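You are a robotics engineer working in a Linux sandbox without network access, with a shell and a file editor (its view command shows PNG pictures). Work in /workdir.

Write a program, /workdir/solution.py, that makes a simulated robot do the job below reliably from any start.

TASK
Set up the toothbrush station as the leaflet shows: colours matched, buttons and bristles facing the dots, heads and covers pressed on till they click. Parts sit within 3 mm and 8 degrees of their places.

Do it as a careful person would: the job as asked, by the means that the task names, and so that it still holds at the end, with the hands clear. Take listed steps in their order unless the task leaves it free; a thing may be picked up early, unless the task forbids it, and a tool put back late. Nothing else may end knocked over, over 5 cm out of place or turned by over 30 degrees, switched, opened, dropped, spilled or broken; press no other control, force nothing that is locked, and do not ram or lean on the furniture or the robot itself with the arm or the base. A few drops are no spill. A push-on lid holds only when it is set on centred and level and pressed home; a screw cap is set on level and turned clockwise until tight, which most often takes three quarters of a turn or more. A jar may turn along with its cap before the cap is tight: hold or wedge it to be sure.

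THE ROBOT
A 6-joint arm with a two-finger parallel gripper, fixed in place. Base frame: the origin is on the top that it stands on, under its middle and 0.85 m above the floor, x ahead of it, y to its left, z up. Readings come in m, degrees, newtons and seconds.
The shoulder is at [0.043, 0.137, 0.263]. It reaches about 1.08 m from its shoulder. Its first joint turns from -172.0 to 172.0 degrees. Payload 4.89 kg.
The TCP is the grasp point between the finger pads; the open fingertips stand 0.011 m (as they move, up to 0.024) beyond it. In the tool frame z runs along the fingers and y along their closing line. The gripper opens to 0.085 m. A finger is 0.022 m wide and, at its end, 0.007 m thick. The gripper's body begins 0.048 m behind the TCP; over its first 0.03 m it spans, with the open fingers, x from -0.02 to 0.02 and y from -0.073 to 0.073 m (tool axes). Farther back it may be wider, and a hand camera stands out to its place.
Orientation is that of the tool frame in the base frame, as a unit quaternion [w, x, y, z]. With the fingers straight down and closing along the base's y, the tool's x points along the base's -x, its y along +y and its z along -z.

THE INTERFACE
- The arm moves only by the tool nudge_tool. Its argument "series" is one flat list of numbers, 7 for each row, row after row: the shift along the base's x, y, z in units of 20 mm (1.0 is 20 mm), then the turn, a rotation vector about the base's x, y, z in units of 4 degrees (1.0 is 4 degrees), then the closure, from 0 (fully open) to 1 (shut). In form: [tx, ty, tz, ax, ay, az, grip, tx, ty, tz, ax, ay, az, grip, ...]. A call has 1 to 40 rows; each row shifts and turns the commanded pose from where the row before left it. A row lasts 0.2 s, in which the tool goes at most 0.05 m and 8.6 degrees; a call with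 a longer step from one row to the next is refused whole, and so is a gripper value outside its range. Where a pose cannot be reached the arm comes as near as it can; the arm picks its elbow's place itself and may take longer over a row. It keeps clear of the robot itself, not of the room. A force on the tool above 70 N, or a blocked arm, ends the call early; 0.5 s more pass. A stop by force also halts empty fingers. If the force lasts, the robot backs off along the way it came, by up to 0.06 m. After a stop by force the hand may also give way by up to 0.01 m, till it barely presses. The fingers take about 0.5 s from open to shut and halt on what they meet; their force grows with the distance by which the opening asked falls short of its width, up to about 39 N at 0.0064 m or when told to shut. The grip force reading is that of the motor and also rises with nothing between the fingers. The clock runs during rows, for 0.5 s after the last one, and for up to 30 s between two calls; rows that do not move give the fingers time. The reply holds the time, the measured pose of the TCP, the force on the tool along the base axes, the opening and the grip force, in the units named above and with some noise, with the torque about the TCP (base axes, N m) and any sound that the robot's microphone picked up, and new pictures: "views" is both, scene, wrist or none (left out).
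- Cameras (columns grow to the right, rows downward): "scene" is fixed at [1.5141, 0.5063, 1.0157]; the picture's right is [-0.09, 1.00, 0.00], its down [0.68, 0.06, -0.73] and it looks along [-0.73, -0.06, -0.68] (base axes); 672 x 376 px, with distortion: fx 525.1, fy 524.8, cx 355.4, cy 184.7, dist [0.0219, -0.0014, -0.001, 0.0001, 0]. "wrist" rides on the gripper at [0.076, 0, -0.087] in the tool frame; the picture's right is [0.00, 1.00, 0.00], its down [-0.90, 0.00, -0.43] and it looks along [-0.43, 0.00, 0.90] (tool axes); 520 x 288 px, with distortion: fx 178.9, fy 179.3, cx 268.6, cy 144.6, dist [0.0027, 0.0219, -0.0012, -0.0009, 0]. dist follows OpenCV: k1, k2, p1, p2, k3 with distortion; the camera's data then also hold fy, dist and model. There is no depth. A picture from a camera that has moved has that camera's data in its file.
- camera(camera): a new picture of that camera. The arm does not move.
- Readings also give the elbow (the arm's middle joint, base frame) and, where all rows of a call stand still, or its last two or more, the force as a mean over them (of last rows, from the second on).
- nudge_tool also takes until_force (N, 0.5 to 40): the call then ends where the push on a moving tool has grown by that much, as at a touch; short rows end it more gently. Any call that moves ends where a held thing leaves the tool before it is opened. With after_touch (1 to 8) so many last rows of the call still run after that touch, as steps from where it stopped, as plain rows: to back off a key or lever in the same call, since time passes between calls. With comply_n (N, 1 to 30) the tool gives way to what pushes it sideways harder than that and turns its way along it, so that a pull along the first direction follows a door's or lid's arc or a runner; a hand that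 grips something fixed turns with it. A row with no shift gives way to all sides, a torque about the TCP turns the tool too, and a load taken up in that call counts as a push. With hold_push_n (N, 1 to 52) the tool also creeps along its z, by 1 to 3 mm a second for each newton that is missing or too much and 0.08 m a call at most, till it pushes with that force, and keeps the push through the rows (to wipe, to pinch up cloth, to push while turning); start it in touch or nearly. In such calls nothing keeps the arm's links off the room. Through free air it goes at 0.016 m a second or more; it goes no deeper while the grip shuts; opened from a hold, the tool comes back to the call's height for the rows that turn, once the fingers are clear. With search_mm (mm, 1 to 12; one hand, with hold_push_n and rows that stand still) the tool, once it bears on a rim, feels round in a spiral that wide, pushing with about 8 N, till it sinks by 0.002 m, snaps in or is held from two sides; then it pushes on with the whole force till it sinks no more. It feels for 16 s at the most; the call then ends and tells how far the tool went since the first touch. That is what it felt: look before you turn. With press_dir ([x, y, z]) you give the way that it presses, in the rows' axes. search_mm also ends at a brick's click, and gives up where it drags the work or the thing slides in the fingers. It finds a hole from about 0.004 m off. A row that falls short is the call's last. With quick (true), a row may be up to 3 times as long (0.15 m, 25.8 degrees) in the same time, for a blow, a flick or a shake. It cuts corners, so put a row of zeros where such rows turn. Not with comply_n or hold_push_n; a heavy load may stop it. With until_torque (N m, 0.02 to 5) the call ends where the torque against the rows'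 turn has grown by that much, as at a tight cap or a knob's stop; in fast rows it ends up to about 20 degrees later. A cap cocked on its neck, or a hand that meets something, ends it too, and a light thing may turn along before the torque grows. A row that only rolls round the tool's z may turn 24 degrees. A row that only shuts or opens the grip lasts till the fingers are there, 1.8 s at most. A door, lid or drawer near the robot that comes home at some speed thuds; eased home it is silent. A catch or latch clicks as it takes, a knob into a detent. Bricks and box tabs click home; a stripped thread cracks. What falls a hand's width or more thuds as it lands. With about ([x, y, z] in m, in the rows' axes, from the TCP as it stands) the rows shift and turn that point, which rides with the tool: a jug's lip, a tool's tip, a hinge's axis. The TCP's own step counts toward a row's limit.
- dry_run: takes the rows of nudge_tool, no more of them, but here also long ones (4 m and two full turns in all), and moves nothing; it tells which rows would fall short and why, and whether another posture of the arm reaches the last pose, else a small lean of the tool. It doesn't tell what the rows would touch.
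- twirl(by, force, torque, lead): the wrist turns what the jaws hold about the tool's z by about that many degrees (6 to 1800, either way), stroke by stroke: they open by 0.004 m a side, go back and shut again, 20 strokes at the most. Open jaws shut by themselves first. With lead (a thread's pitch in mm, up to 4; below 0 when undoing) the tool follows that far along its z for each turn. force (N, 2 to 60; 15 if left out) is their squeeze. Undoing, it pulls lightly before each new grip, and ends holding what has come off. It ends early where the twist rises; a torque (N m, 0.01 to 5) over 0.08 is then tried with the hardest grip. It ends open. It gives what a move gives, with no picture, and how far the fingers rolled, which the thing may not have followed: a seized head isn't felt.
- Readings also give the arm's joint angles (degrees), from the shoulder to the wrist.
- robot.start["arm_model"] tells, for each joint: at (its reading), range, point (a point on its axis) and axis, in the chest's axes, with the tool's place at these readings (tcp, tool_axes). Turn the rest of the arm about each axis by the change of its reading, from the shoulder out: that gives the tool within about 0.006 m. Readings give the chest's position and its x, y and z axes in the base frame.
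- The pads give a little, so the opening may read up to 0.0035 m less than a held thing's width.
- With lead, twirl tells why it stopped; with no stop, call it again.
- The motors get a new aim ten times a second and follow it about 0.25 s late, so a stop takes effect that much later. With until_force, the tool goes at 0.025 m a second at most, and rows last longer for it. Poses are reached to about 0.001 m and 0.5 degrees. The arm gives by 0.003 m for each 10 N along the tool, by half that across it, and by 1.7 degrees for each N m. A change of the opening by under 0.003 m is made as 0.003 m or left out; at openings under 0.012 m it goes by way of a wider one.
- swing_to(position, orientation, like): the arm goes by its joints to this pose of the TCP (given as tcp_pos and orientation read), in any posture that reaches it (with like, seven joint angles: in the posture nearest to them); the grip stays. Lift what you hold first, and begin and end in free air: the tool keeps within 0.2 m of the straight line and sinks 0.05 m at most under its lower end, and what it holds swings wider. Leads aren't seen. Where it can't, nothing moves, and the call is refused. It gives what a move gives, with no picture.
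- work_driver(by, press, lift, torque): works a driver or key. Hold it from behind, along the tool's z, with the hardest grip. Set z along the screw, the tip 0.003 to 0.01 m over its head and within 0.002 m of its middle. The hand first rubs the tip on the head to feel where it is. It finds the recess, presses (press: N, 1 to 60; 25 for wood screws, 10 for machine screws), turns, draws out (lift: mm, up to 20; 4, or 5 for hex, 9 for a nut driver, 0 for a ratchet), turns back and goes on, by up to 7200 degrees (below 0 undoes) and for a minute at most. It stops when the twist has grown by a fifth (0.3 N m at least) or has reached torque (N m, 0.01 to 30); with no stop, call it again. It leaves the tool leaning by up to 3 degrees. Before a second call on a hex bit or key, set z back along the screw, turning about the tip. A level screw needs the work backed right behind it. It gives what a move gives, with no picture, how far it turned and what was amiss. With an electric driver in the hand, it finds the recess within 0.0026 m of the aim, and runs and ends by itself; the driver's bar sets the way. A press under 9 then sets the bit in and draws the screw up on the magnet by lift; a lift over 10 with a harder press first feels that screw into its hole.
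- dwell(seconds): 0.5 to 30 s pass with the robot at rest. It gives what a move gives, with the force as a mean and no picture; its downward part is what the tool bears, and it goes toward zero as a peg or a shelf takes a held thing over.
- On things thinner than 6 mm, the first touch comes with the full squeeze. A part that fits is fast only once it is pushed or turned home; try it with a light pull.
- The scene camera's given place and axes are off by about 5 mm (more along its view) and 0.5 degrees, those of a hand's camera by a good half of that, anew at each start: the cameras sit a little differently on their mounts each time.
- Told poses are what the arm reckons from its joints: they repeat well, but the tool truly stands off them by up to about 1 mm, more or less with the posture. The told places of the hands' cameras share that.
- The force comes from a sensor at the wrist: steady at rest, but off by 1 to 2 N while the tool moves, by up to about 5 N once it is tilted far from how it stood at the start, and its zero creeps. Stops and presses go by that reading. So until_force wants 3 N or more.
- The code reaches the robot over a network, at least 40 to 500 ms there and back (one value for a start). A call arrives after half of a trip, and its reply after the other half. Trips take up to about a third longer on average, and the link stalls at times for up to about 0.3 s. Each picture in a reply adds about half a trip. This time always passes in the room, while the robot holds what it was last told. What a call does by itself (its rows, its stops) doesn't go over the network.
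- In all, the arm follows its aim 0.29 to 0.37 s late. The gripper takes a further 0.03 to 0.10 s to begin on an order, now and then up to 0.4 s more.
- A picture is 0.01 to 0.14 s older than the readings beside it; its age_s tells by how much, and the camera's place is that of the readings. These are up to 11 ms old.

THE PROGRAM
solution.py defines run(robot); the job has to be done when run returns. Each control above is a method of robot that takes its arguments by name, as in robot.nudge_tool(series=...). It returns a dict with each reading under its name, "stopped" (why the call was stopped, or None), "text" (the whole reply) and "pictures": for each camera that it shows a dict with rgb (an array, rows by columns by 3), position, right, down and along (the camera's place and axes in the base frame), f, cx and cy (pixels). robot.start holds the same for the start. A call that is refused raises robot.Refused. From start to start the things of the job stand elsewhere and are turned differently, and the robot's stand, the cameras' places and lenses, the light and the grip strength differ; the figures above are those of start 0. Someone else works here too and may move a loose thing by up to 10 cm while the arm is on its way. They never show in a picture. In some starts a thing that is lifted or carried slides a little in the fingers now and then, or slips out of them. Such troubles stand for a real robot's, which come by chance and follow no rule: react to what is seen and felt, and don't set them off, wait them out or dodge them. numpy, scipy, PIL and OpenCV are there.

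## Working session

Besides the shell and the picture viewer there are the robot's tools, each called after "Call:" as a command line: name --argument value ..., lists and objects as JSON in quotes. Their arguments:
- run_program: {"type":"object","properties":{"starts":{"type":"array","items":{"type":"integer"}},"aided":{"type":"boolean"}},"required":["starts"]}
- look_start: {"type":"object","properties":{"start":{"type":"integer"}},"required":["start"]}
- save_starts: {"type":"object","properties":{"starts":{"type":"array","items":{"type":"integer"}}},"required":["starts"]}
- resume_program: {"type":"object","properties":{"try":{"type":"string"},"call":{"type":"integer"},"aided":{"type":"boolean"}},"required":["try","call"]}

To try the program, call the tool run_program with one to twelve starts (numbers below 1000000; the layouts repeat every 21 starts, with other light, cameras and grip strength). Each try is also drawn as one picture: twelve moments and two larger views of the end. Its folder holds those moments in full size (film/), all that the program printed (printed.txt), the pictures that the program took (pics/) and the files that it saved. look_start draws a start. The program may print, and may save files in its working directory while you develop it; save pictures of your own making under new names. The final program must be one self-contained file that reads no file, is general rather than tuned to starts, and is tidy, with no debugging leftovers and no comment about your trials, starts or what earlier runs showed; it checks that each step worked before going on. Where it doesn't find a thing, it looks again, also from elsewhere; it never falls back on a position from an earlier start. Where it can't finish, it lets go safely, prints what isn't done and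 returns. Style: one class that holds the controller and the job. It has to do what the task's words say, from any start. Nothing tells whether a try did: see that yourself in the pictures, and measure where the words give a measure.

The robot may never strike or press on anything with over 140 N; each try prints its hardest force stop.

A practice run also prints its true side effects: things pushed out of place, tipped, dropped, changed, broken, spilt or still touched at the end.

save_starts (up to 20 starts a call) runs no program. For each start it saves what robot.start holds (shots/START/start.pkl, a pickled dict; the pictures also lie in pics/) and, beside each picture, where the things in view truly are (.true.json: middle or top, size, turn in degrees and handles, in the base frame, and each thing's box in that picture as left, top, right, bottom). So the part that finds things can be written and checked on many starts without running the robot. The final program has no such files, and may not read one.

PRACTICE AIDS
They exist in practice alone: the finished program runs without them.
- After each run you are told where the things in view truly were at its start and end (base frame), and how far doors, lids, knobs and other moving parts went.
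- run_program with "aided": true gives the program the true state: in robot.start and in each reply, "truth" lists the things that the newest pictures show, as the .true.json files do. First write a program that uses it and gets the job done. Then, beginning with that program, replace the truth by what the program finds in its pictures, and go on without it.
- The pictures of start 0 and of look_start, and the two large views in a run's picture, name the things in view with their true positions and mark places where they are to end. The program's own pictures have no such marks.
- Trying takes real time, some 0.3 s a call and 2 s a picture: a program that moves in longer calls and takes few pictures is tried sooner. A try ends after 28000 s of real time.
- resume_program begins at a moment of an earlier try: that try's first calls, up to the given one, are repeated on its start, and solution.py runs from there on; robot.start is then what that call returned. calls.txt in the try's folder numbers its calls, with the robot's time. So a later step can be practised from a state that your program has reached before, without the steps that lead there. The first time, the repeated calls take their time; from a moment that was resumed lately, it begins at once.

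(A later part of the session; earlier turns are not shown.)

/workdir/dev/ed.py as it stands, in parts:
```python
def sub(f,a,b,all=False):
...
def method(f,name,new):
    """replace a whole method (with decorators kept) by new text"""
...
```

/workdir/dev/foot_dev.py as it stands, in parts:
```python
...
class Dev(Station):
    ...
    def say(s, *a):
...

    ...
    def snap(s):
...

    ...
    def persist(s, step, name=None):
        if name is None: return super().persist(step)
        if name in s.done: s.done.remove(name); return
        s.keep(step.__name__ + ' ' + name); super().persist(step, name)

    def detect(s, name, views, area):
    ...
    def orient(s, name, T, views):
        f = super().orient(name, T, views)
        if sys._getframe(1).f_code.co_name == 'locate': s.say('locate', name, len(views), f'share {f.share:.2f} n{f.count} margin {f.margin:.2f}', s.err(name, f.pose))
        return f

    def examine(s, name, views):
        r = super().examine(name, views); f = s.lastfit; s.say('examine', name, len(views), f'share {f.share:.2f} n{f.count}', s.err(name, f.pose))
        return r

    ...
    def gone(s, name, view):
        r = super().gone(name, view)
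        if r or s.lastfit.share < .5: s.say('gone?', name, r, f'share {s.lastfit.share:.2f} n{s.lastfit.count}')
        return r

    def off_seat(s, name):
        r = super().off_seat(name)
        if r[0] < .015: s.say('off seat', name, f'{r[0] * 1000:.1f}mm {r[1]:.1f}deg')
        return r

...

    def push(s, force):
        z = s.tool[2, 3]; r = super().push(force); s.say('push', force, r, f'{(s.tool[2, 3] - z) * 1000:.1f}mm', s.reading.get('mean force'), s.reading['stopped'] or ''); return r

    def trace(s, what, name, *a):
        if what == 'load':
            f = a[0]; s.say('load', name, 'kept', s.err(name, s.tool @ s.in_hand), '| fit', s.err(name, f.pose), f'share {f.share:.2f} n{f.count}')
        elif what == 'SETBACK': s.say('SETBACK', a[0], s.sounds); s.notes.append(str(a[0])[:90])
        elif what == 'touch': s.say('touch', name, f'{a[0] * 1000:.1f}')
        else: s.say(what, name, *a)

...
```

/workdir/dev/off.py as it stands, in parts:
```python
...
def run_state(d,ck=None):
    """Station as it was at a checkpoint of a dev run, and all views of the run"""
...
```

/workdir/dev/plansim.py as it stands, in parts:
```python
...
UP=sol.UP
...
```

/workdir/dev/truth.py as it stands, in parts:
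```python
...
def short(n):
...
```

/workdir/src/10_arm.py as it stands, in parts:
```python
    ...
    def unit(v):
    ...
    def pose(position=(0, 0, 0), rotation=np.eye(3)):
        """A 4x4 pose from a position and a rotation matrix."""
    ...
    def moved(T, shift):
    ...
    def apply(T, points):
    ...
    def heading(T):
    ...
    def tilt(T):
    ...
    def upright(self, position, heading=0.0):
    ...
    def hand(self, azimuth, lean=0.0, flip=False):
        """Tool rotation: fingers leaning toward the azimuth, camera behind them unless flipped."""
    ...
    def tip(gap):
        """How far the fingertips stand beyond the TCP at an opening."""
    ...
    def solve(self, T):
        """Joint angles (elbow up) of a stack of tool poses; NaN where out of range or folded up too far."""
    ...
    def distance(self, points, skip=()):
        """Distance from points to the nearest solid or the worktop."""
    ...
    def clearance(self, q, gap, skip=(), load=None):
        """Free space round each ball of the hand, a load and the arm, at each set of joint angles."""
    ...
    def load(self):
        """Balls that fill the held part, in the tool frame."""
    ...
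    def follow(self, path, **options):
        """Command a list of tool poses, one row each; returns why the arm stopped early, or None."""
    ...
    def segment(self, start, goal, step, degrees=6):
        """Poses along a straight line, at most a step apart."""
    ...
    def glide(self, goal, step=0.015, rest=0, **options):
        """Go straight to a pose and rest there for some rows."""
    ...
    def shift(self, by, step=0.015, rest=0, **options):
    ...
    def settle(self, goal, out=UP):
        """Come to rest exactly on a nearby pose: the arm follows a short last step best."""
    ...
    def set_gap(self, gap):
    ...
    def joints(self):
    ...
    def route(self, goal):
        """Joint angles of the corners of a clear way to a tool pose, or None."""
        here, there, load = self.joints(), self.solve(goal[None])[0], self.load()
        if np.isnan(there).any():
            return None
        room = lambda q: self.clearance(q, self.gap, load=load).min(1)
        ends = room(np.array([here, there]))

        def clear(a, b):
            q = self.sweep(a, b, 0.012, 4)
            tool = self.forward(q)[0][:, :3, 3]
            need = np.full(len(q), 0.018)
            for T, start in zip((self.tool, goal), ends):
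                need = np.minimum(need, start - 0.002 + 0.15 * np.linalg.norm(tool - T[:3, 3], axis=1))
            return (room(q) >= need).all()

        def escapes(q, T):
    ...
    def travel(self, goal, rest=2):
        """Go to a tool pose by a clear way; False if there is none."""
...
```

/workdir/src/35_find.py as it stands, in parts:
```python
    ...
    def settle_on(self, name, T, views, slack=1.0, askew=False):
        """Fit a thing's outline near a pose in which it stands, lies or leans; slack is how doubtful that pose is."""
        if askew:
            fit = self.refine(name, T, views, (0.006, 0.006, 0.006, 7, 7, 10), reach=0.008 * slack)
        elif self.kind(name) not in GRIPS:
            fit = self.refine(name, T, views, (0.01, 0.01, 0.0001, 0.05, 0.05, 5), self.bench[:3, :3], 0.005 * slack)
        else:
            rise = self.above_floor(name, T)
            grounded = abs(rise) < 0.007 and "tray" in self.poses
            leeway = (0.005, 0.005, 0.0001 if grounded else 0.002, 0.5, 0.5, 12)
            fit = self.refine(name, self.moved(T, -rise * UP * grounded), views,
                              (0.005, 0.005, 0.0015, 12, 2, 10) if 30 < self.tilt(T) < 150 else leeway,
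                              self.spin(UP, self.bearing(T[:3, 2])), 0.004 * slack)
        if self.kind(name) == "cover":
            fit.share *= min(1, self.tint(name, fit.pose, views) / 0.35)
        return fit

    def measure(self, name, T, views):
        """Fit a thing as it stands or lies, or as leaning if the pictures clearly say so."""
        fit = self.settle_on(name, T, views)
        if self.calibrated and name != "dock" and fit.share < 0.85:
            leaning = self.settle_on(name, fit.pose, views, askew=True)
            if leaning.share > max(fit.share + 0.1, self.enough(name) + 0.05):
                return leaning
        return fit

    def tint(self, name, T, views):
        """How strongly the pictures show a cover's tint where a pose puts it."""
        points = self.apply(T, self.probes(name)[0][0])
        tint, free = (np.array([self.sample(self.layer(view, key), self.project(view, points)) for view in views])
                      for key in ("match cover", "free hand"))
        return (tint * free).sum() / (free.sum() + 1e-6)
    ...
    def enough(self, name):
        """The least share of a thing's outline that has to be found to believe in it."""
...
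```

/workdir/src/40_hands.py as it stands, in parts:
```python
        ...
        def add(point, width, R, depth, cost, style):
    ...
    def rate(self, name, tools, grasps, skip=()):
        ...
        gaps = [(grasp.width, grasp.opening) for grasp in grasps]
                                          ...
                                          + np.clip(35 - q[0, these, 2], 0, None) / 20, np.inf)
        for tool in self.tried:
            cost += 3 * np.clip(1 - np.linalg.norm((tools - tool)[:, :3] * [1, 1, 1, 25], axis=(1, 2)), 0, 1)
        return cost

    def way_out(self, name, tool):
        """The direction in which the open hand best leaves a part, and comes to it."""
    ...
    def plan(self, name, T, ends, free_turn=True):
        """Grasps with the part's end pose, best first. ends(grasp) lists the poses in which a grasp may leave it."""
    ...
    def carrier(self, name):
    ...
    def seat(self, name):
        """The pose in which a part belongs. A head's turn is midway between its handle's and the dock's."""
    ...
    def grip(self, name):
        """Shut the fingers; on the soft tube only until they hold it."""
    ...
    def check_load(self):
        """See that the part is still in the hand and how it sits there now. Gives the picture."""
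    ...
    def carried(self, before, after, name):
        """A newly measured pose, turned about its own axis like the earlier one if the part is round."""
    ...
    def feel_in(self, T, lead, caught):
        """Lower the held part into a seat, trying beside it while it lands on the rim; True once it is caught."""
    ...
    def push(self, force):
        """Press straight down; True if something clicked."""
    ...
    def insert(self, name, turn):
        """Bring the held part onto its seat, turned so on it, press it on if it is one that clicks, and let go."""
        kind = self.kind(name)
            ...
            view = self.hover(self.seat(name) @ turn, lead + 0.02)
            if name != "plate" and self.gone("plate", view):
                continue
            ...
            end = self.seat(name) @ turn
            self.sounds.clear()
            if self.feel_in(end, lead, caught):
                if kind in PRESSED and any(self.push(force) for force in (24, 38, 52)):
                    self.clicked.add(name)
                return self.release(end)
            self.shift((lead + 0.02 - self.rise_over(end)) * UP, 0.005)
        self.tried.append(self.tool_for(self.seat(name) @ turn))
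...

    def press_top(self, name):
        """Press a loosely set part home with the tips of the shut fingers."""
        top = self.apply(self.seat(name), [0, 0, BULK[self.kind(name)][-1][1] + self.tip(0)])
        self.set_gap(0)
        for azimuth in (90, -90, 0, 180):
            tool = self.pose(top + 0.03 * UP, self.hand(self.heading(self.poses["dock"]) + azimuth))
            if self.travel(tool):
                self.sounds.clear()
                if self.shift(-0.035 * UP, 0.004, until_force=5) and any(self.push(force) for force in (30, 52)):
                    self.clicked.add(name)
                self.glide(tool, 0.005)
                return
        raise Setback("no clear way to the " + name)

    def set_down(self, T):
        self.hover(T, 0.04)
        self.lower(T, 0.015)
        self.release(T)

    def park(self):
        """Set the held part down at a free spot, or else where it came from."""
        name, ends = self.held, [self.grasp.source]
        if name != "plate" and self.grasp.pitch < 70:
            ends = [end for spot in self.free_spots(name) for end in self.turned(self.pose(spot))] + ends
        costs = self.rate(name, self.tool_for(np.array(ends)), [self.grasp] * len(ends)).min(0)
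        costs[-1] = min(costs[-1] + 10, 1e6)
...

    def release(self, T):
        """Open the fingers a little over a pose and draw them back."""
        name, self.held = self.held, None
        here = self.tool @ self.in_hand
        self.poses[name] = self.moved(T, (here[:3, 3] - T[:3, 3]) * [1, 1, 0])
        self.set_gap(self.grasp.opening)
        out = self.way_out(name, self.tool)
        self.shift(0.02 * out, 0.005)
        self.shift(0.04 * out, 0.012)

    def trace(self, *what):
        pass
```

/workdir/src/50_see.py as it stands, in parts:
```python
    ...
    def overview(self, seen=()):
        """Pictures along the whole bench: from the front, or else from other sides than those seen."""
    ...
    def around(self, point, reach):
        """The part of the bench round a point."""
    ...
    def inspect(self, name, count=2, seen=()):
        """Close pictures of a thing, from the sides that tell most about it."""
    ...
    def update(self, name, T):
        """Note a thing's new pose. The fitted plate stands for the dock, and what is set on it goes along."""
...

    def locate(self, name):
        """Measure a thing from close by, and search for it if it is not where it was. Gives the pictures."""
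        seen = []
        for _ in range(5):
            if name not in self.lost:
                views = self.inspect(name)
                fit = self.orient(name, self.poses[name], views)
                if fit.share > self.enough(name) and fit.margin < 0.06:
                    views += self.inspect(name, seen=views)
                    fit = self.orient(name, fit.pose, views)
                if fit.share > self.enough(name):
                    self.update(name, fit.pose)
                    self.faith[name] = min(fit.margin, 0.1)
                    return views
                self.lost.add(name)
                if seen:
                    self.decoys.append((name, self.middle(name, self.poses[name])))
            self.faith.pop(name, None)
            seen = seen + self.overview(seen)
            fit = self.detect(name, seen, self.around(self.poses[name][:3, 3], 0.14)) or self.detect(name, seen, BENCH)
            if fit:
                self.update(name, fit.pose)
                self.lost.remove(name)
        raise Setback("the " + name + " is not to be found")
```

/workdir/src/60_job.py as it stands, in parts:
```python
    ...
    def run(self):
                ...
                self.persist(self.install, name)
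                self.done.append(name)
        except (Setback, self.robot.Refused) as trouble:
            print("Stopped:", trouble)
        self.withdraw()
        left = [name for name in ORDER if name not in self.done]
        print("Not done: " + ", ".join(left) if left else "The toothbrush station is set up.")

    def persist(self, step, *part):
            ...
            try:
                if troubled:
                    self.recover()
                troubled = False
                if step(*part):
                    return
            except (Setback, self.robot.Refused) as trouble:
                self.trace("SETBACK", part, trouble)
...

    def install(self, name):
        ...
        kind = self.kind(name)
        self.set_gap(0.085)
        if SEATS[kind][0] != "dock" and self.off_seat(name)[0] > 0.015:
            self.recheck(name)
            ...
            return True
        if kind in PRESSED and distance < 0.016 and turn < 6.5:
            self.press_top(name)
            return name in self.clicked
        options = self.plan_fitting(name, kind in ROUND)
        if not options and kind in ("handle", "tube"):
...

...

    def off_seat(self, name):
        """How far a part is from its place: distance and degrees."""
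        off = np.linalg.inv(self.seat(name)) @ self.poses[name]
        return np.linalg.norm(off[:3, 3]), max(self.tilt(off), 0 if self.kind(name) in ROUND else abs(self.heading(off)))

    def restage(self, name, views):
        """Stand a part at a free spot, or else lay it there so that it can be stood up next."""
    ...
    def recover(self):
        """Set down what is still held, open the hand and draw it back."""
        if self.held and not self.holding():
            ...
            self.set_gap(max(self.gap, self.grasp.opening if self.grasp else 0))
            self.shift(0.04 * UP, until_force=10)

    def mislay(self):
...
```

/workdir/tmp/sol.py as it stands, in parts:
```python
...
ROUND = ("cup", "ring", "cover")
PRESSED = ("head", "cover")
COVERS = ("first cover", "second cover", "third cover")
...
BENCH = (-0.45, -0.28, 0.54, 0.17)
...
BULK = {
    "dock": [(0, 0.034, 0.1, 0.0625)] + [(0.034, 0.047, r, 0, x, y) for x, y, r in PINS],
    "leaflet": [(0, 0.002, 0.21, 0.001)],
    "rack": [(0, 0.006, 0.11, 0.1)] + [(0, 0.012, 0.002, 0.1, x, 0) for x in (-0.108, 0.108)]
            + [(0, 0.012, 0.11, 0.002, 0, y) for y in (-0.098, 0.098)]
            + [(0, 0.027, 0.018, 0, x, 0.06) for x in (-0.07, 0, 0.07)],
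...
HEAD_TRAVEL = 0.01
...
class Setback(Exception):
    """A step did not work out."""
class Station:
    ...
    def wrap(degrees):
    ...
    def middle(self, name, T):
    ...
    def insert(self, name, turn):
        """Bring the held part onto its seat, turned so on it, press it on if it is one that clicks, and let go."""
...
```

```bash
cd /workdir; cat > tmp/t52.py <<'E'
import sys,re; sys.path.insert(0,'/workdir/dev')
from off import *
from truth import short
for d in sorted(sum((glob.glob(f'runs/{a}_start*') for a in sys.argv[1:]),[])):
    try: s,V=run_state(d)
    except Exception as e: continue
    L=open(d+'/dev.log').read().splitlines()
    def true(name,n,after=False):
        vs=[v for v in V if (v.n>n if after else v.n<=n)]
        for v in (vs if after else vs[::-1]):
            for o in v.truth or []:
                if short(o['name'])==name: return o['yaw']
        return np.nan
    for c in ('blue','pink','green'):
        name=c+' head'; ix=[i for i,l in enumerate(L) if f'take {name}' in l]
        if not ix: continue
        i=ix[-1]; seg=[]
        for l in L[i:]:
            if '== ck' in l: break
            seg.append(l)
        num=lambda l:int(l[1:].split()[0])
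        ex=[l for l in seg if 'examine '+name in l]; ld=[l for l in seg if 'load' in l]; pu=[l for l in seg if 'push' in l]; to=[l.split()[-1] for l in seg if 'touch' in l]
        if len(ld)<2 or not pu: continue
        y=lambda l:int(re.search(r' y(-?\d+)',l).group(1))
        dock=true('dock',num(ld[-1])); h=c+' handle'
        print(d[5:],c[0],len(ix),seg[0].split('(')[-1][7:-1].ljust(10),'est',y(ex[0]),'lift',y(ld[0]),'hover',y(ld[-1]),'| rel dock: hover',int(s.wrap(true(name,num(ld[-1]))-dock)),'after',s.wrap(true(name,num(pu[-1]),True)-dock),'handle',int(s.wrap(true(h,num(ld[-1]))-dock)),s.wrap(true(h,num(pu[-1]),True)-dock),'end',s.wrap(true(h,10**6)-true('dock',10**6)),to,len(pu))
E
python tmp/t52.py 017 019 | sed 's/\.0 / /g; s/_start/ /' | tr -d "'"
```

```text
017 0 b 1 e          est -4 lift -5 hover -4 | rel dock: hover 5 after 4 handle 1 1 end 1 [12.3] 1
017 0 p 2 e          est -1 lift -1 hover 0 | rel dock: hover 0 after 0 handle 0 0 end 0 [13.4] 1
017 0 g 1 e          est -1 lift 2 hover 2 | rel dock: hover -2 after -3 handle 1 0 end 0 [13.9] 2
017 10 b 1 e          est -2 lift -2 hover -1 | rel dock: hover 2 after 5 handle 1 0 end 1 [13.4] 2
017 10 p 1 e          est 1 lift 1 hover 1 | rel dock: hover 0 after -2 handle 2 1 end 0 [13.5] 2
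017 10 g 1 e          est 0 lift -1 hover -2 | rel dock: hover 1 after 5 handle -1 0 end 0 [13.4] 2
017 13 b 1 e          est 0 lift 1 hover 0 | rel dock: hover 1 after 1 handle 1 2 end 2 [12.1] 1
017 13 p 1 e          est 0 lift 0 hover 0 | rel dock: hover 1 after 1 handle 1 1 end 1 [12.9] 1
017 13 g 1 e          est -2 lift -2 hover -2 | rel dock: hover 1 after 4 handle 0 1 end 1 [14.2] 2
017 2 b 1 e          est -6 lift -4 hover -4 | rel dock: hover 5 after 4 handle 2 2 end 2 [13.3] 1
017 2 p 1 e          est -4 lift -2 hover -2 | rel dock: hover 2 after 1 handle 0 0 end -1 [13.2] 2
017 2 g 1 e          est 4 lift 3 hover 3 | rel dock: hover -3 after -4 handle 0 0 end 0 [13.3] 2
017 3 b 1 e          est -4 lift -4 hover -4 | rel dock: hover 5 after 4 handle 1 1 end 1 [14.7] 2
017 3 p 1 e          est -3 lift -2 hover -3 | rel dock: hover 4 after 2 handle 2 1 end 1 [13.8] 2
017 3 g 1 e          est -4 lift -3 hover -4 | rel dock: hover 4 after 3 handle 1 1 end 1 [13.8] 2
017 6 b 1 e          est -3 lift -3 hover -2 | rel dock: hover 2 after 2 handle 1 1 end 1 [13.6] 1
017 6 p 1 e          est -2 lift -4 hover -4 | rel dock: hover 3 after 3 handle -1 -1 end -1 [13.5] 1
017 6 g 1 e          est 0 lift 0 hover 1 | rel dock: hover -1 after -1 handle 0 1 end 1 [12.3] 1
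017 8 b 1 e          est -6 lift -6 hover -6 | rel dock: hover 5 after 4 handle -1 -1 end -1 [13.6] 2
017 8 p 1 e          est -7 lift -6 hover -6 | rel dock: hover 5 after 5 handle 0 0 end 0 [14.0] 2
017 8 g 1 e          est -3 lift -2 hover -2 | rel dock: hover 2 after 1 handle 1 1 end 1 [14.0] 2
019 11 b 1 15, True   est 0 lift 0 hover 0 | rel dock: hover 1 after 0 handle 2 1 end 2 [13.7] 1
019 11 p 3 0, False   est -1 lift 1 hover 1 | rel dock: hover -2 after -1 handle 1 0 end 0 [12.4] 1
019 11 g 2 0, False   est 1 lift -7 hover -7 | rel dock: hover 7 after 8 handle 1 2 end 2 [20.0, 19.8, 12.8] 1
019 12 b 3 15, True   est -1 lift -1 hover -1 | rel dock: hover 1 after 0 handle 1 1 end 1 [13.6] 1
019 12 p 2 0, False   est -1 lift -1 hover -1 | rel dock: hover 1 after 1 handle 1 1 end 1 [14.0] 2
019 12 g 3 0, False   est 0 lift 1 hover 4 | rel dock: hover -4 after -7 handle 0 0 end 0 [14.2] 2
019 14 b 1 0, False   est 0 lift 0 hover -1 | rel dock: hover 1 after 0 handle 2 2 end 8 [12.6] 1
019 14 p 2 0, False   est 0 lift 2 hover 2 | rel dock: hover -3 after -3 handle -1 -2 end -3 [13.1] 1
019 14 g 3 0, False   est 0 lift -1 hover 0 | rel dock: hover 1 after 1 handle 3 3 end 3 [17.5, 18.6, 14.2] 1
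019 15 b 1 0, False   est 0 lift 0 hover 1 | rel dock: hover 0 after -2 handle 2 1 end 4 [14.1] 2
019 15 p 2 0, False   est 1 lift 1 hover 1 | rel dock: hover 0 after 2 handle 2 3 end 13 [12.5] 2
019 17 b 1 15, True   est -1 lift -1 hover -1 | rel dock: hover 1 after 1 handle 1 1 end 1 [12.4] 1
019 17 p 1 0, False   est 0 lift -1 hover -1 | rel dock: hover 1 after 1 handle 1 1 end 1 [12.4] 1
019 17 g 2 0, False   est 0 lift 3 hover 3 | rel dock: hover -5 after -9 handle -1 -2 end -2 [14.2] 2
019 18 b 1 0, False   est 1 lift 1 hover 1 | rel dock: hover -1 after -4 handle 0 0 end -1 [13.9] 2
019 18 p 1 0, False   est -8 lift -10 hover -11 | rel dock: hover 9 after 9 handle -2 -1 end -1 [19.2, 14.3] 2
019 18 g 3 0, False   est 0 lift -1 hover -1 | rel dock: hover 0 after 4 handle 0 2 end 2 [14.7] 2
019 19 b 1 15, True   est -1 lift -1 hover -1 | rel dock: hover 0 after -1 handle -1 -1 end -1 [16.8, 13.4] 2
019 19 p 2 0, False   est -2 lift 2 hover 2 | rel dock: hover -3 after -4 handle -1 -1 end -1 [13.1] 2
019 19 g 1 0, False   est 0 lift 0 hover 0 | rel dock: hover -1 after -3 handle 0 -1 end -1 [13.1] 2
019 20 b 3 15, False  est 0 lift 0 hover 0 | rel dock: hover 2 after 3 handle 2 3 end 8 [14.2] 2
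019 20 p 3 15, True   est -3 lift -4 hover -4 | rel dock: hover 4 after -129 handle -1 0 end 0 [0.6] 3
019 25 b 1 15, True   est -1 lift -1 hover -1 | rel dock: hover 1 after 1 handle 0 0 end 0 [13.4] 1
019 25 p 1 0, False   est -2 lift -2 hover -2 | rel dock: hover 2 after 2 handle 1 0 end 0 [13.4] 1
019 25 g 1 0, False   est 0 lift -1 hover -1 | rel dock: hover 0 after 2 handle -1 1 end 1 [14.6] 2
019 28 b 2 15, True   est 0 lift 0 hover 0 | rel dock: hover 1 after 0 handle 1 1 end 2 [11.9] 2
019 28 p 3 0, False   est 0 lift 1 hover 2 | rel dock: hover -1 after -6 handle 1 1 end 1 [13.6] 2
019 28 g 2 0, False   est -1 lift -1 hover -1 | rel dock: hover 1 after 0 handle -1 -1 end -1 [12.4] 1
019 5 b 1 0, False   est 0 lift -2 hover -1 | rel dock: hover 1 after 0 handle -1 -2 end -2 [11.5] 1
019 5 p 1 0, False   est 0 lift -4 hover -3 | rel dock: hover 4 after 4 handle 1 2 end 2 [11.8] 1
019 5 g 1 0, False   est 0 lift 0 hover -1 | rel dock: hover 1 after 0 handle 0 0 end 0 [13.8] 1
019 9 b 1 0, False   est 0 lift 0 hover 0 | rel dock: hover -1 after 1 handle -1 -1 end -2 [13.8] 2
019 9 p 2 0, False   est 1 lift 2 hover 2 | rel dock: hover -3 after -3 handle 0 1 end 0 [12.6] 1
019 9 g 2 0, False   est 1 lift 1 hover 1 | rel dock: hover -2 after 3 handle 0 2 end 2 [14.1] 2
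```

```bash
cd /workdir; sed -n '/ck install pink head/,$p' runs/019_start15/dev.log | cut -c1-150 | grep -v "load\|gap\|examine .* handle" | head -42; grep -n "stopped" runs/019_start15/calls.log | grep -v "as was aske" | cut -c1-220
```

```text
[371 888s] == ck install pink head
[382 923s] locate pink head 3 share 0.79 n343 margin 0.26 err[ 0.5 -0.6 -0.1] y0 t0/0
[382 923s] take pink head 9.5 0.015 (0.014, 0, False)
[386 935s] !!! MOVED green head [494. -38.  38.] -> [486. -44.  38.] 5.0 0
[386 935s] examine pink head 4 share 0.51 n467 err[ 9.4  8.1 -0.6] y77 t1/1
[390 948s] SETBACK the pink head is not in the hand ['heard: snap']
[395 960s] !!! MOVED green head [486. -44.  38.] -> [482. -50.  38.] 5.0 0
[404 987s] locate pink head 3 share 0.21 n351 margin 0.01 err[13.1 12.2 -0. ] y-159 t1/0
[412 1002s] detect pink head (np.float64(0.77), 235, 'err[ 0.4 -1.2 -0. ] y-3 t0/0')
[418 1022s] locate pink head 3 share 0.77 n317 margin 0.28 err[ 1.  -0.8 -0. ] y0 t1/0
[418 1022s] take pink head 9.5 0.015 (0.014, 0, False)
[421 1029s] examine pink head 4 share 0.81 n449 err[ 1.2 -0.5 -0.4] y1 t0/0
[433 1055s] touch pink head 12.5
[434 1058s] push 24 False -8.5mm [-1.72, -0.32, 17.42] 
[435 1060s] push 38 True -7.6mm [-3.09, -0.13, 33.38] 
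[438 1066s] == ck install green head
[449 1096s] !!! MOVED green head [481. -50.  38.] -> [487. -45.  38.] 4.0 0
[449 1096s] locate green head 3 share 0.39 n308 margin 0.04 err[ 2.4 -1.1 -0. ] y-0 t4/0
[457 1112s] detect green head (np.float64(0.76), 263, 'err[ 1.5 -0.9 -0. ] y-11 t1/0')
[463 1130s] locate green head 3 share 0.73 n342 margin 0.22 err[ 0.9  0.4 -0. ] y-1 t0/0
[463 1130s] take green head 9.5 0.015 (0.014, 0, False)
[466 1140s] !!! MOVED dock [685. -81.  24.] -> [ 704. -135.   24.] -165.0 0
[466 1140s] !!! MOVED plate [685. -81.  37.] -> [ 704. -135.   37.] -164.0 0
[466 1140s] !!! MOVED blue handle [744. -41.  84.] -> [754. -85.  84.] -163.0 0
[466 1140s] !!! MOVED blue ring [745. -41. 130.] -> [755. -85. 130.] 34.0 0
[466 1140s] !!! MOVED pink handle [682. -47.  84.] -> [ 695. -102.   84.] -161.0 0
[466 1140s] !!! MOVED pink ring [682. -47. 130.] -> [ 695. -102.  130.] 41.0 0
[466 1140s] !!! MOVED green handle [619. -53.  84.] -> [ 634. -118.   84.] -163.0 0
[466 1140s] !!! MOVED green ring [619. -53. 130.] -> [ 634. -118.  130.] -28.0 0
[466 1140s] !!! MOVED cup [ 727. -104.   57.] -> [ 750. -151.   57.] 30.0 0
[466 1140s] !!! MOVED tube [ 642. -113.   76.] -> [ 667. -174.   76.] -162.0 0
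[466 1140s] !!! MOVED blue head [744. -41. 166.] -> [754. -84. 166.] -166.0 0
[466 1140s] !!! MOVED cover1 [781.  56.  24.] -> [877. -51.  30.] 15.0 0
[466 1140s] !!! MOVED pink head [682. -47. 166.] -> [ 695. -102.  166.] -163.0 0
[466 1140s] !!! MOVED cover0 [856.  35.  30.] -> [820. -62.  13.] -165.0 90
[466 1140s] !!! MOVED cover2 [956.  34.  30.] -> [974. -25.  30.] 15.0 0
[466 1140s] gone? green head False share 0.31 n75
[466 1140s] examine green head 4 share 0.63 n434 err[ -9.9 -78.7 -42. ] y-178 t1/7
[469 1148s] SETBACK the hand met something on its way to the green head ['heard: snap']
[475 1163s] SETBACK the arm was stopped on its way: stopped in row 5: the force on the tool passed its limit at 81 N (the readings are from after the 
[485 1185s] SETBACK the arm was stopped on its way: stopped in row 18: the force on the tool passed its limit at 93 N (the readings are from after the
[496 1211s] !!! MOVED blue handle [755. -87.  84.] -> [754. -92.  88.] -162.0 4
119:119 290.1 11 {'until_force': 4} [0.6345, -0.1155, 0.0901] F [0.8, 0.8, 1.5]  g 0.0227 12.5 stopped in row 10: the force on the tool changed by as much as was ask 
176:176 428.1 11 {'until_force': 4} [0.7429, -0.0398, 0.1307] F [-0.6, -0.3, 0.4]  g 0.0237 44.7 stopped in row 10: the force on the tool changed by as much as was ask 
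203:203 500.0 11 {'until_force': 4} [0.6826, -0.0461, 0.1307] F [-0.3, -0.5, 0.8]  g 0.0231 44.4 stopped in row 10: the force on the tool changed by as much as was ask 
268:268 649.5 11 {'until_force': 4} [0.7454, -0.0412, 0.1516] F [-0.2, -0.3, 0.7]  g 0.02 45.2 stopped in row 10: the force on the tool changed by as much as was ask 
300:300 716.6 11 {'until_force': 4} [0.6831, -0.047, 0.1522] F [-0.3, -0.3, 0.7]  g 0.02 45.0 stopped in row 10: the force on the tool changed by as much as was ask 
332:332 784.9 12 {'until_force': 4} [0.6216, -0.0535, 0.1535] F [-0.3, -0.5, 0.9]  g 0.02 44.8 stopped in row 10: the force on the tool changed by as much as was ask 
388:388 939.3 7  [0.4238, -0.0429, 0.0686] F [-0.1, -0.3, -0.4]  g 0.0364 14.6 stopped in row 3: the held thing left the tool; the commanded pose is  
468:468 1146.4 8  [0.4854, -0.0417, 0.0672] F [1.3, 1.0, -3.9] [-3.6, 7.76, -5.69] g 0.0384 0.1 stopped in row 8: the held thing left the tool; the commanded pose is  
475:475 1162.7 15  [0.6212, -0.0091, 0.18] F [0.7, -0.2, 0.5]  g 0.0852 0.0 stopped in row 5: the force on the tool passed its limit at 81 N (the  ['stops so far: 1, the hardest at 81 N']
485:485 1184.6 28  [0.6705, -0.1508, 0.151] F [-4.0, 3.0, -2.1]  g 0.0848 0.2 stopped in row 18: the force on the tool passed its limit at 93 N (the ['stops so far: 2, the hardest at 93 N']
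```

```bash
cd /workdir; cat dev/ed.py; cat build.sh; cp -r src tmp/src_ctx5
grep -n "lost" src/*.py dev/plansim.py | cut -c1-170; cat dev/plansim.py
```

```text
def sub(f,a,b,all=False):
    f='/workdir/'+f; t=open(f).read(); assert t.count(a)>=1,(f,a)
    assert all or t.count(a)==1,(f,a,t.count(a))
    open(f,'w').write(t.replace(a,b))
def method(f,name,new):
    """replace a whole method (with decorators kept) by new text"""
    import re
    f='/workdir/'+f; t=open(f).read(); m=re.search(r'    def %s\(.*?(?=\n    (def |@|# ---)|\Z)'%name,t,re.S); assert m,name
    open(f,'w').write(t[:m.start()]+new.strip('\n')+('\n' if new.strip() else '')+t[m.end()+(0 if new.strip() else 1):])
#!/bin/bash
cd /workdir; cat src/*.py ${1:-dev/foot_final.py} > solution.py; python3 -c "import ast;ast.parse(open('solution.py').read())"; wc -l solution.py
src/00_head.py:104:        self.done, self.clicked, self.lost, self.decoys, self.faith, self.tried = [], set(), set(), [], {}, []
src/10_arm.py:135:            if name not in skip and name != self.held and name not in self.lost:
src/50_see.py:162:            if name not in self.lost:
src/50_see.py:172:                self.lost.add(name)
src/50_see.py:180:                self.lost.remove(name)
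src/60_job.py:105:            self.lost.add(name)
"""kinematic dry run of the whole job with true poses: python dev/plansim.py <layouts> <drop probability> <seed>"""
import sys,json; sys.path.insert(0,'/workdir/dev')
from off import *
from types import SimpleNamespace as NS
UP=sol.UP
class Rob:
    class Refused(Exception): pass
    def __init__(s,st): s.start=st
class Sim(sol.Station):
    def __init__(s,n,pdrop,seed):
        st=pickle.load(open(f'/workdir/shots/{n}/start.pkl','rb')); super().__init__(Rob(st)); s.n=n; s.pdrop=pdrop; s.rng=np.random.default_rng(seed*100+n); s.log=[]; s.rows=0; s.q=super().joints()
        tr=[]
        for f in glob.glob(f'/workdir/shots/{n}/pics/*.true.json'):
            j=json.load(open(f)); j=j if isinstance(j,list) else j.get('things',j)
            for o in j:
                if not any(o['name']==p['name'] and np.allclose(o['centre'],p['centre']) for p in tr): tr.append(o)
        s.P=truth_poses(s,tr)
    def survey(s):
        P=s.P; hd=round(s.heading(P['plate'])/45)*45; B=s.upright([.06,0,0],hd)@s.pose([.62,.099,0]); I=np.linalg.inv(B)
        c=sum(P[k+' ring'][:3,3] for k in sol.COLOURS)/3
        s.bench=B@s.pose([0,(s.apply(I,P['plate'][:3,3])[1]+.168+s.apply(I,c)[1]+.195)/2,0])
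        block = lambda left, front, right, back, top: (s.bench @ s.pose([(left + right) / 2, (front + back) / 2, top / 2]), np.array([right - left, back - front, top]) / 2, False)
        s.fixtures["leaflet"] = [(s.bench @ sol.LEAFLET @ s.pose([0, 0.152, -0.006]), np.array([0.213, 0.156, 0.008]), False)]
        s.fixtures["clutter"] = [block(-0.55, 0.02, -0.21, 0.4, 0.16), block(-0.55, 0.22, 0.8, 0.4, 0.22), block(-0.8, 0.28, 0.8, 0.6, 1.2)]
        P['tray']=P['plate']@s.pose([.042,.035,0]); P['tray'][2,3]=0; P['rack']=s.upright(c*[1,1,0],s.heading(P['blue ring']))@s.pose([0,.06,0]); P['dock'][2,3]=0
        s.poses=dict(P); s.calibrated=True; s.shift(max(0.36 - s.tool[2, 3], 0) * UP); s.log.append(f'ov{len(s.overview())}'); return True
    def follow(s,path,**o):
        s.rows+=len(path); s.aim=s.tool=path[-1]; q=s.solve(s.tool[None])[0]
        if np.isnan(q).any(): s.log.append('!NaNq')
        else: s.q=q
    def joints(s): return s.q
    def set_gap(s,g): s.gap=g
    def grip(s,name): s.gap=s.grasp.width
    def snap(s): return NS(told=s.tool@s.eye)
    def gone(s,*a): return False
    def examine(s,*a): return True
    def recheck(s,name):
        c=s.carrier(name)
        if len(s.inspect(c))<2: s.log.append('!fewviews '+c)
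    def locate(s,name):
        v=s.inspect(name)
        if len(v)<2+(s.kind(name) in('head','tube') and s.tilt(s.poses[name])<30): s.log.append(f'!views{len(v)} '+name)
        return v
    def holding(s): return True
    def detour(s,*a):
        t=time.time(); r=super().detour(*a); s.log.append(f'detour{len(r) if r else None}/{time.time()-t:.0f}s'); return r
    def check_load(s):
        if s.rng.random()<s.pdrop and s.held!='plate':
            name,s.held=s.held,None; src=s.grasp.source; k=s.kind(name)
            for _ in range(300):
                p=src[:3,3]+s.rng.normal(0,.035,3); p[2]=s.floor(p)
                if s.apply(np.linalg.inv(s.bench),p)[1]<-.24: continue
                T=s.upright(p) if k=='ring' else s.lying(name,p,s.spin(UP,s.rng.uniform(0,360))@s.spin([0,1,0],90)@s.spin(UP,s.rng.uniform(0,360)))
                h,r=sol.BULK[k][-1][1],sol.BULK[k][0][2]
                pts=s.apply(T,[[0,0,z] for z in np.linspace(r*.6,h-r*.6,8)]) if k!='ring' else T[None,:3,3]+.01*UP
                if s.distance(pts,(name,)).min()>r*.9-.002: s.poses[name]=T; break
            s.log.append('DROP'); raise sol.Setback('drop')
    def take(s,name,g,views):
        s.log.append(f"{name[0]}{s.kind(name)[:2]}{'L' if s.tilt(s.poses[name])>30 else ''}:{g.pitch:.0f}/{g.style[1]*1000:.0f}"); super().take(name,g,views)
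    def feel_in(s,T,lead,caught): s.follow([s.tool_for(T)]); return True
    def lower(s,T,h): s.follow([s.tool_for(T)])
    def push(s,f): return True
    def trace(s,what,*a):
        if what=='SETBACK' and str(a[1])!='drop': s.log.append('!'+str(a[1]))
if __name__=='__main__':
    import io,contextlib
    for n in eval(sys.argv[1]):
        t=time.time(); s=Sim(n,float(sys.argv[2]),int(sys.argv[3]))
        with contextlib.redirect_stdout(io.StringIO()): s.run()
        print(n,'OK' if len(s.done)==15 else 'FAIL',f'{time.time()-t:.0f}s',' '.join(s.log),flush=True)
```

```bash
cd /workdir; cat > tmp/e1.py <<'E'
import sys; sys.path.insert(0,'/workdir/dev')
from ed import *
A='src/10_arm.py'
sub(A,'''        room = lambda q: self.clearance(q, self.gap, load=load).min(1)
        ends = room(np.array([here, there]))
''','''        room = lambda q: self.clearance(q, self.gap, load=load)
        ends = room(np.array([here, there]))
        ends = np.maximum(np.minimum(ends, 0.007), ends.min(1, keepdims=True))
''')
sub(A,'''            need = np.full(len(q), 0.018)
            for T, start in zip((self.tool, goal), ends):
                need = np.minimum(need, start - 0.002 + 0.15 * np.linalg.norm(tool - T[:3, 3], axis=1))
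''','''            need = 0.018
            for T, start in zip((self.tool, goal), ends):
                need = np.minimum(need, start - 0.002 + 0.15 * np.linalg.norm(tool - T[:3, 3], axis=1, keepdims=True))
''')
open('/workdir/'+A,'a').write('''
    def retreat(self, gaps, height=0.0):
        """Draw the hand up or back, if need be, to above a height where it has room at all these openings."""
        here = self.aim
        outs = self.unit([UP, -here[:3, 2], UP + self.unit((self.hub - here[:3, 3]) * [1, 1, 0]), UP - 0.6 * self.bench[:3, 1]])
        ways = np.array([here] + [self.moved(here, d * out) for d in (0.02, 0.04, 0.07, 0.11, 0.16, 0.22, 0.3) for out in outs])
        room = np.min([self.clearance(self.solve(ways), gap, load=self.load()).min(1) for gap in gaps], 0)
        return any(k == 0 or self.travel(ways[k], rest=0) for k in np.flatnonzero((room > 0.01) & (ways[:, 2, 3] > height)))

    def reshape(self, gap):
        """Set the empty hand's opening where the fingers have room for that."""
        if abs(gap - self.gap) > 0.002:
            if not self.retreat(np.linspace(self.gap, gap, 4)):
                raise Setback("the fingers have no room to move")
            self.set_gap(gap)
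''')
F='src/35_find.py'
method(F,'measure','''
    def measure(self, name, T, views):
        """Fit a thing as it stands or lies, or as leaning if the pictures clearly say so."""
        fit = self.settle_on(name, T, views)
        if self.calibrated and name != "dock" and fit.share < 0.85:
            leaning = self.settle_on(name, fit.pose, views, askew=True)
            if leaning.share > max(fit.share + 0.1, self.enough(name) + 0.05) and self.differs(fit.pose, leaning.pose, 0.004, 6):
                return leaning
        return fit

    def differs(self, a, b, distance, degrees):
        turn = Rotation.from_matrix(a[:3, :3].T @ b[:3, :3]).magnitude()
        return np.linalg.norm(a[:3, 3] - b[:3, 3]) > distance or np.degrees(turn) > degrees
''')
sub(F,'''            leeway = (0.005, 0.005, 0.0001 if grounded else 0.002, 0.5, 0.5, 12)
''','''            sway = 3 if self.kind(name) == "head" and not grounded else 0.5
            leeway = (0.005, 0.005, 0.0001 if grounded else 0.002, sway, sway, 12)
''')
S='src/50_see.py'
method(S,'gone','''
    def gone(self, name, views):
        """Whether pictures have a good view of a thing's place and do not show it there."""
        fit = self.settle_on(name, self.poses[name], views)
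        return fit.count > 40 * len(views) and fit.share < 0.6 * self.enough(name)
''')
method(S,'locate','''
    def locate(self, name):
        """Measure a thing from close by, and search for it if it is not where it was. Gives the pictures."""
        for searched in range(4):
            if self.lost:
                self.search()
            views = self.inspect(name)
            fit = self.orient(name, self.poses[name], views)
            if fit.share > self.enough(name) and fit.margin < 0.06:
                views += self.inspect(name, seen=views)
                fit = self.orient(name, fit.pose, views)
            if fit.share > self.enough(name):
                self.update(name, fit.pose)
                self.faith[name] = min(fit.margin, 0.1)
                return views
            self.lost.add(name)
            if searched:
                self.decoys.append((name, self.middle(name, self.poses[name])))
        raise Setback("the " + name + " is not to be found")

    def loose(self):
        """The things that may get moved about; the fitted plate stands for the whole station."""
        station = "plate" if "plate" in self.done else "dock"
        return [station] + [name for name in self.poses if name not in ("dock", self.held, *self.done)]

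    def check_neighbours(self, name, views):
        """Search for the things round a part if its pictures don't show them all in their places."""
        self.lost.update(other for other in self.loose() if other not in (name, "rack", "tray")
                         and np.linalg.norm(self.poses[other][:2, 3] - self.poses[name][:2, 3]) < 0.16 and self.gone(other, views))
        if self.lost:
            self.search()

    def search(self):
        """Look over the whole bench, note where everything is now, and find what is lost."""
        self.retreat([self.gap], 0.22)
        seen = []
        for _ in range(3):
            seen += self.overview(seen)
            for name in self.loose():
                if name not in self.lost and not self.examine(name, seen) and self.gone(name, seen):
                    self.lost.add(name)
            for name in filter(self.lost.__contains__, self.loose()):
                fit = self.detect(name, seen, self.around(self.poses[name][:3, 3], 0.14)) or self.detect(name, seen, BENCH)
                if fit:
                    self.update(name, fit.pose)
                    self.faith.pop(name, None)
                if fit or name in ("rack", "tray"):
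                    self.lost.remove(name)
            if not self.lost:
                return
        self.decoys.clear()
        raise Setback("the " + " and the ".join(self.lost) + " can't be found")
''')
H='src/40_hands.py'
sub(H,'''        for tool in self.tried:
''','''        throat = np.array([(x, 0, z, 1) for x in (-0.008, 0.008) for z in np.arange(0.015, -0.05, -0.01)])
        between = (tools @ throat.T)[:, :3].transpose(0, 2, 1)
        room = self.distance(between, (name, "dock", "rack", "tray", *self.done))
        cost[:, (room < np.minimum(between[..., 2], 0.004)).any(1)] = np.inf
        for tool in self.tried:
''')
method(H,'take','''
    def approach(self, name, grasp):
        """Bring the open hand near a part, ready for a grasp."""
        self.grasp, goal = grasp, self.poses[name] @ grasp.pose
        grasp.out = self.way_out(name, goal)
        self.tried.append(goal)
        self.reshape(grasp.opening)
        if not self.travel(self.moved(goal, 0.06 * grasp.out), rest=4):
            raise Setback("no clear way to the " + name)

    def seize(self, name, T):
        """Go the last stretch to a part and shut the fingers on it."""
        grasp = self.grasp
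        self.settle(self.moved(T @ grasp.pose, 0.035 * grasp.out), grasp.out)
        if self.glide(T @ grasp.pose, 0.005, rest=2, until_force=6):
            raise Setback("the hand met something on its way to the " + name)
        self.grip(name)
        if not -(0.02 if name == "tube" else 0.007) < self.gap - grasp.width < 0.007 or self.gap < 0.003:
            raise Setback("the " + name + " is not in the hand")

    def take(self, name, grasp, views):
        """Pick a part up, after a last look at it from just above."""
        planned = self.poses[name]
        self.approach(name, grasp)
        last = [self.snap()]
        seen = not self.gone(name, last) and self.examine(name, views + last)
        T = self.carried(planned, self.poses[name], name)
        if not seen or self.differs(planned, T, 0.005, 10):
            raise Setback("the " + name + " is no longer where it was")
        self.seize(name, T)
        self.held, self.in_hand = name, np.linalg.inv(self.tool) @ T
        self.in_hand[1, 3] = np.linalg.inv(grasp.pose)[1, 3]
        grasp.gap, grasp.source = self.gap, T
        self.sounds.clear()
        if self.shift(0.03 * UP, 0.005) or self.shift(0.025 * UP, 0.01, rest=4):
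            raise Setback("the " + name + " did not come up")
        self.check_load()
''')
method(H,'push','''
    def press(self, name, forces):
        """Press straight down, harder each time, until a part has clicked."""
        for force in forces:
            self.follow([self.aim] * 10, hold_push_n=force, press_dir=[0, 0, -1])
            self.trace("push", name, force)
            if any("snap" in sound or "click" in sound for sound in self.sounds):
                return self.clicked.add(name)
''')
sub(H,'self.gone("plate", view)','self.gone("plate", [view])')
sub(H,'''            self.sounds.clear()
            if self.feel_in(end, lead, caught):
                if kind in PRESSED and any(self.push(force) for force in (24, 38, 52)):
                    self.clicked.add(name)
                return self.release(end)
''','''            if self.feel_in(end, lead, caught):
                if kind == "cover":
                    self.press(name, (24, 38, 52))
                return self.release(self.moved(end, HEAD_TRAVEL * UP * (kind == "head")))
''')
sub(H,'''"""Bring the held part onto its seat, turned so on it, press it on if it is one that clicks, and let go."""''','''"""Bring the held part onto its seat, turned so on it, press it on if it is a cover, and let go."""''')
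method(H,'press_top','''
    def press_top(self, name):
        """Press a loosely set part home with the tips of the shut fingers."""
        top = self.apply(self.poses[name], [0, 0, BULK[self.kind(name)][-1][1]]) + self.tip(0) * UP
        tools = np.array([self.pose(top + 0.022 * UP, self.hand(self.heading(self.poses["dock"]) + azimuth)) for azimuth in (0, 180)])
        self.reshape(0)
        for tool in tools[np.argsort(np.abs(self.solve(tools) - self.joints()).max(1))]:
            if self.travel(tool):
                self.settle(self.moved(tool, -0.012 * UP))
                if self.shift(-0.02 * UP, 0.004, until_force=5):
                    self.press(name, (40, 52))
                return self.glide(tool, 0.005)
        raise Setback("no clear way to the " + name)

    def twist(self, cover, degrees):
        """Turn a finished brush in its well by its cover."""
        T = self.poses[cover] = self.seat(cover)
        end = T @ self.upright([0, 0, 0], degrees)
        for grasp, _ in self.plan(cover, T, lambda grasp: [end] * (grasp.pitch < 20)):
            self.approach(cover, grasp)
            self.seize(cover, T)
            self.follow(self.segment(self.aim, end @ grasp.pose, 0.005, 2) + [end @ grasp.pose] * 2)
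            return self.let_go(cover)
        raise Setback("the hand can't get at the " + cover)
''')
method(H,'release','''
    def release(self, T):
        """Let go of the held part over a pose."""
        name, self.held = self.held, None
        here = self.tool @ self.in_hand
        self.poses[name] = self.moved(T, (here[:3, 3] - T[:3, 3]) * [1, 1, 0])
        self.let_go(name)

    def let_go(self, name):
        """Open the fingers a little and draw them back."""
        self.set_gap(self.grasp.opening)
        out = self.way_out(name, self.tool)
        self.shift(0.02 * out, 0.005)
        self.shift(0.04 * out, 0.012)
''')
J='src/60_job.py'
sub(J,'''                self.done.append(name)
''','''                self.done.append(name)
            self.persist(self.locate, "plate")
            for cover in COVERS:
                self.persist(self.true_up, cover)
''')
sub(J,'        self.set_gap(0.085)\n','        self.reshape(0.085)\n',True)
sub(J,'''        if kind in PRESSED and distance < 0.016 and turn < 6.5:
            self.press_top(name)
            return name in self.clicked
''','''        if kind in PRESSED and distance < 0.016 and turn < min(3 + self.round / 2, 6) and self.tilt(self.poses[name]) < 10:
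            self.press_top(name)
            return name in self.clicked
        self.check_neighbours(name, views)
''')
sub(J,'''            return True
        self.restage(name, views)
        return False
''','''            return True
        self.check_neighbours(name, views)
        self.restage(name, views)
        return False

    def true_up(self, cover):
        """Look at a finished brush and, unless it faces the dots, turn it so."""
        name = self.carrier(cover)
        self.reshape(0.085)
        fit = self.orient(name, self.poses[name], self.inspect(name))
        if fit.share < self.enough(name):
            raise Setback("the " + name + " is no longer where it was")
        self.poses[name] = fit.pose
        turn = self.wrap(self.heading(self.poses["dock"]) - self.heading(fit.pose))
        if abs(turn) < min(3.5 + self.round / 2, 6):
            return True
        self.twist(cover, turn)
        return False
''')
method(J,'off_seat','''
    def off_seat(self, name):
        """How far a part is from its place: distance and degrees. A loose head may sway on its shaft."""
        off, kind = np.linalg.inv(self.seat(name)) @ self.poses[name], self.kind(name)
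        return np.linalg.norm(off[:3, 3]), max(self.tilt(off) * (kind not in PRESSED), abs(self.heading(off)) * (kind not in ROUND))
''')
sub(J,'''        """Set down what is still held, open the hand and draw it back."""''','''        """Set down what is still held, open the hand, draw it back and see how things stand now."""''')
sub(J,'''            self.shift(0.04 * UP, until_force=10)
''','''            self.shift(0.04 * UP, until_force=10)
''')
sub(J,'''                if troubled:
                    self.recover()
''','''                if troubled:
                    self.recover()
                if troubled and self.calibrated:
                    self.reshape(0.085)
                    self.search()
''')
sub(J,', open the hand, draw it back and see how things stand now.',', open the hand and draw it back.')
D='dev/foot_dev.py'
sub(D,'''    def push(s, force):
        z = s.tool[2, 3]; r = super().push(force); s.say('push', force, r, f'{(s.tool[2, 3] - z) * 1000:.1f}mm', s.reading.get('mean force'), s.reading['stopped'] or ''); return r
''','''    def twist(s, name, deg):
        s.touched = 'cover'; s.say('twist', name, round(deg, 1)); s.notes.append('twist'); super().twist(name, deg)

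    def search(s):
        s.say('search', s.lost); s.notes.append('search ' + ','.join(s.lost)); s.quiet = True
        try: super().search()
        finally: s.quiet = False
''')
sub(D,'''        elif what == 'touch':''','''        elif what == 'push': s.say('push', a[0], s.sounds, f'z{s.tool[2, 3] * 1000:.1f}', s.reading.get('mean force'), s.reading['stopped'] or '')
        elif what == 'touch':''')
sub(D,'''        if name in s.done: s.done.remove(name); return
''','''        if name in s.done and step.__name__ == 'install': s.done.remove(name); return
''')
sub(D,'''== 'locate': s.say''','''in ('locate', 'true_up'): s.say''')
sub(D,'''r = super().examine(name, views); f = s.lastfit; s.say(''','''r = super().examine(name, views); f = s.lastfit
        if not r or not getattr(s, 'quiet', 0): s.say(''')
sub(D,'''if r or s.lastfit.share < .5:''','''if r or s.lastfit.share < .4 and s.lastfit.count > 40:''')
P='dev/plansim.py'
sub(P,"    def push(s,f): return True\n","    def press(s,n,f): s.clicked.add(n)\n    def search(s): s.retreat([s.gap],.22); s.overview()\n    def orient(s,n,T,v): return NS(share=1,pose=s.seat(n)@s.upright([0,0,0],8*(s.round==0)))\n    def shift(s,by,*a,**o): super().shift(by,*a); return 'until_force' in o\n")
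E
python tmp/e1.py; sed -n 1,62p src/60_job.py; (OMP_NUM_THREADS=1 python dev/plansim.py "range(0,21,2)" 0 1 > tmp/ps0.txt 2>&1 & OMP_NUM_THREADS=1 python dev/plansim.py "range(1,21,2)" 0 1 > tmp/ps1.txt 2>&1; wait); cat tmp/ps0.txt tmp/ps1.txt | sed 's/ [a-z]*:[0-9]*\/[-0-9]*//g' | cut -c1-250
```

```text
    # -------------------------------------------------------------------- the job

    def run(self):
        try:
            self.persist(self.survey)
            for name in ORDER:
                if self.kind(name) == "handle" and not any(self.kind(part) == "handle" for part in self.done):
                    for cover in COVERS:
                        if self.tilt(self.poses[cover]) > 30:
                            self.persist(self.stand_up, cover)
                self.persist(self.install, name)
                self.done.append(name)
            self.persist(self.locate, "plate")
            for cover in COVERS:
                self.persist(self.true_up, cover)
        except (Setback, self.robot.Refused) as trouble:
            print("Stopped:", trouble)
        self.withdraw()
        left = [name for name in ORDER if name not in self.done]
        print("Not done: " + ", ".join(left) if left else "The toothbrush station is set up.")

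    def persist(self, step, *part):
        """Repeat a step until it finds its work done, clearing up after each setback."""
        setbacks, troubled = 0, False
        for self.round in range(16):
            try:
                if troubled:
                    self.recover()
                if troubled and self.calibrated:
                    self.reshape(0.085)
                    self.search()
                troubled = False
                if step(*part):
                    return
            except (Setback, self.robot.Refused) as trouble:
                self.trace("SETBACK", part, trouble)
                print("Setback:", trouble)
                setbacks, troubled = setbacks + 1, True
                if setbacks > 7:
                    break
        raise Setback("too many tries at the " + (part[0] if part else "survey of the bench"))

    def install(self, name):
        """Look at a part and, unless it is in its place, bring it one move nearer to that."""
        kind = self.kind(name)
        self.reshape(0.085)
        if SEATS[kind][0] != "dock" and self.off_seat(name)[0] > 0.015:
            self.recheck(name)
        views = self.locate(name)
        distance, turn = self.off_seat(name)
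        if kind not in PRESSED and distance < 0.003 and turn < min(4 + self.round / 2, 6.5):
            return True
        if kind in PRESSED and distance < 0.016 and turn < min(3 + self.round / 2, 6) and self.tilt(self.poses[name]) < 10:
            self.press_top(name)
            return name in self.clicked
        self.check_neighbours(name, views)
        options = self.plan_fitting(name, kind in ROUND)
        if not options and kind in ("handle", "tube"):
            options = self.plan_fitting(name, True)
        if options:
            grasp, end = options[0]
Traceback (most recent call last):
  File "/workdir/dev/plansim.py", line 72, in <module>
    with contextlib.redirect_stdout(io.StringIO()): s.run()
                                                    ~~~~~^^
  File "/workdir/tmp/sol.py", line 1546, in run
    self.persist(self.true_up, cover)
    ~~~~~~~~~~~~^^^^^^^^^^^^^^^^^^^^^
  File "/workdir/tmp/sol.py", line 1564, in persist
    if step(*part):
       ~~~~^^^^^^^
  File "/workdir/tmp/sol.py", line 1620, in true_up
    self.twist(cover, turn)
    ~~~~~~~~~~^^^^^^^^^^^^^
  File "/workdir/tmp/sol.py", line 1286, in twist
    for grasp, _ in self.plan(cover, T, lambda grasp: [end] * (grasp.pitch < 20)):
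                    ~~~~~~~~~^^^^^^^^^^^^^^^^^^^^^^^^^^^^^^^^^^^^^^^^^^^^^^^^^^^^
  File "/workdir/tmp/sol.py", line 1048, in plan
    grasps = [grasp for grasp in self.grasps(name, T) if len(ends(grasp))]
                                                             ~~~~^^^^^^^
  File "/workdir/tmp/sol.py", line 1286, in <lambda>
    for grasp, _ in self.plan(cover, T, lambda grasp: [end] * (grasp.pitch < 20)):
                                                      ~~~~~~^~~~~~~~~~~~~~~~~~~~
TypeError: can't multiply sequence by non-int of type 'numpy.bool'
Traceback (most recent call last):
  File "/workdir/dev/plansim.py", line 5, in <module>
    UP=sol.UP
       ^^^^^^
AttributeError: module 'sol' has no attribute 'UP'
```

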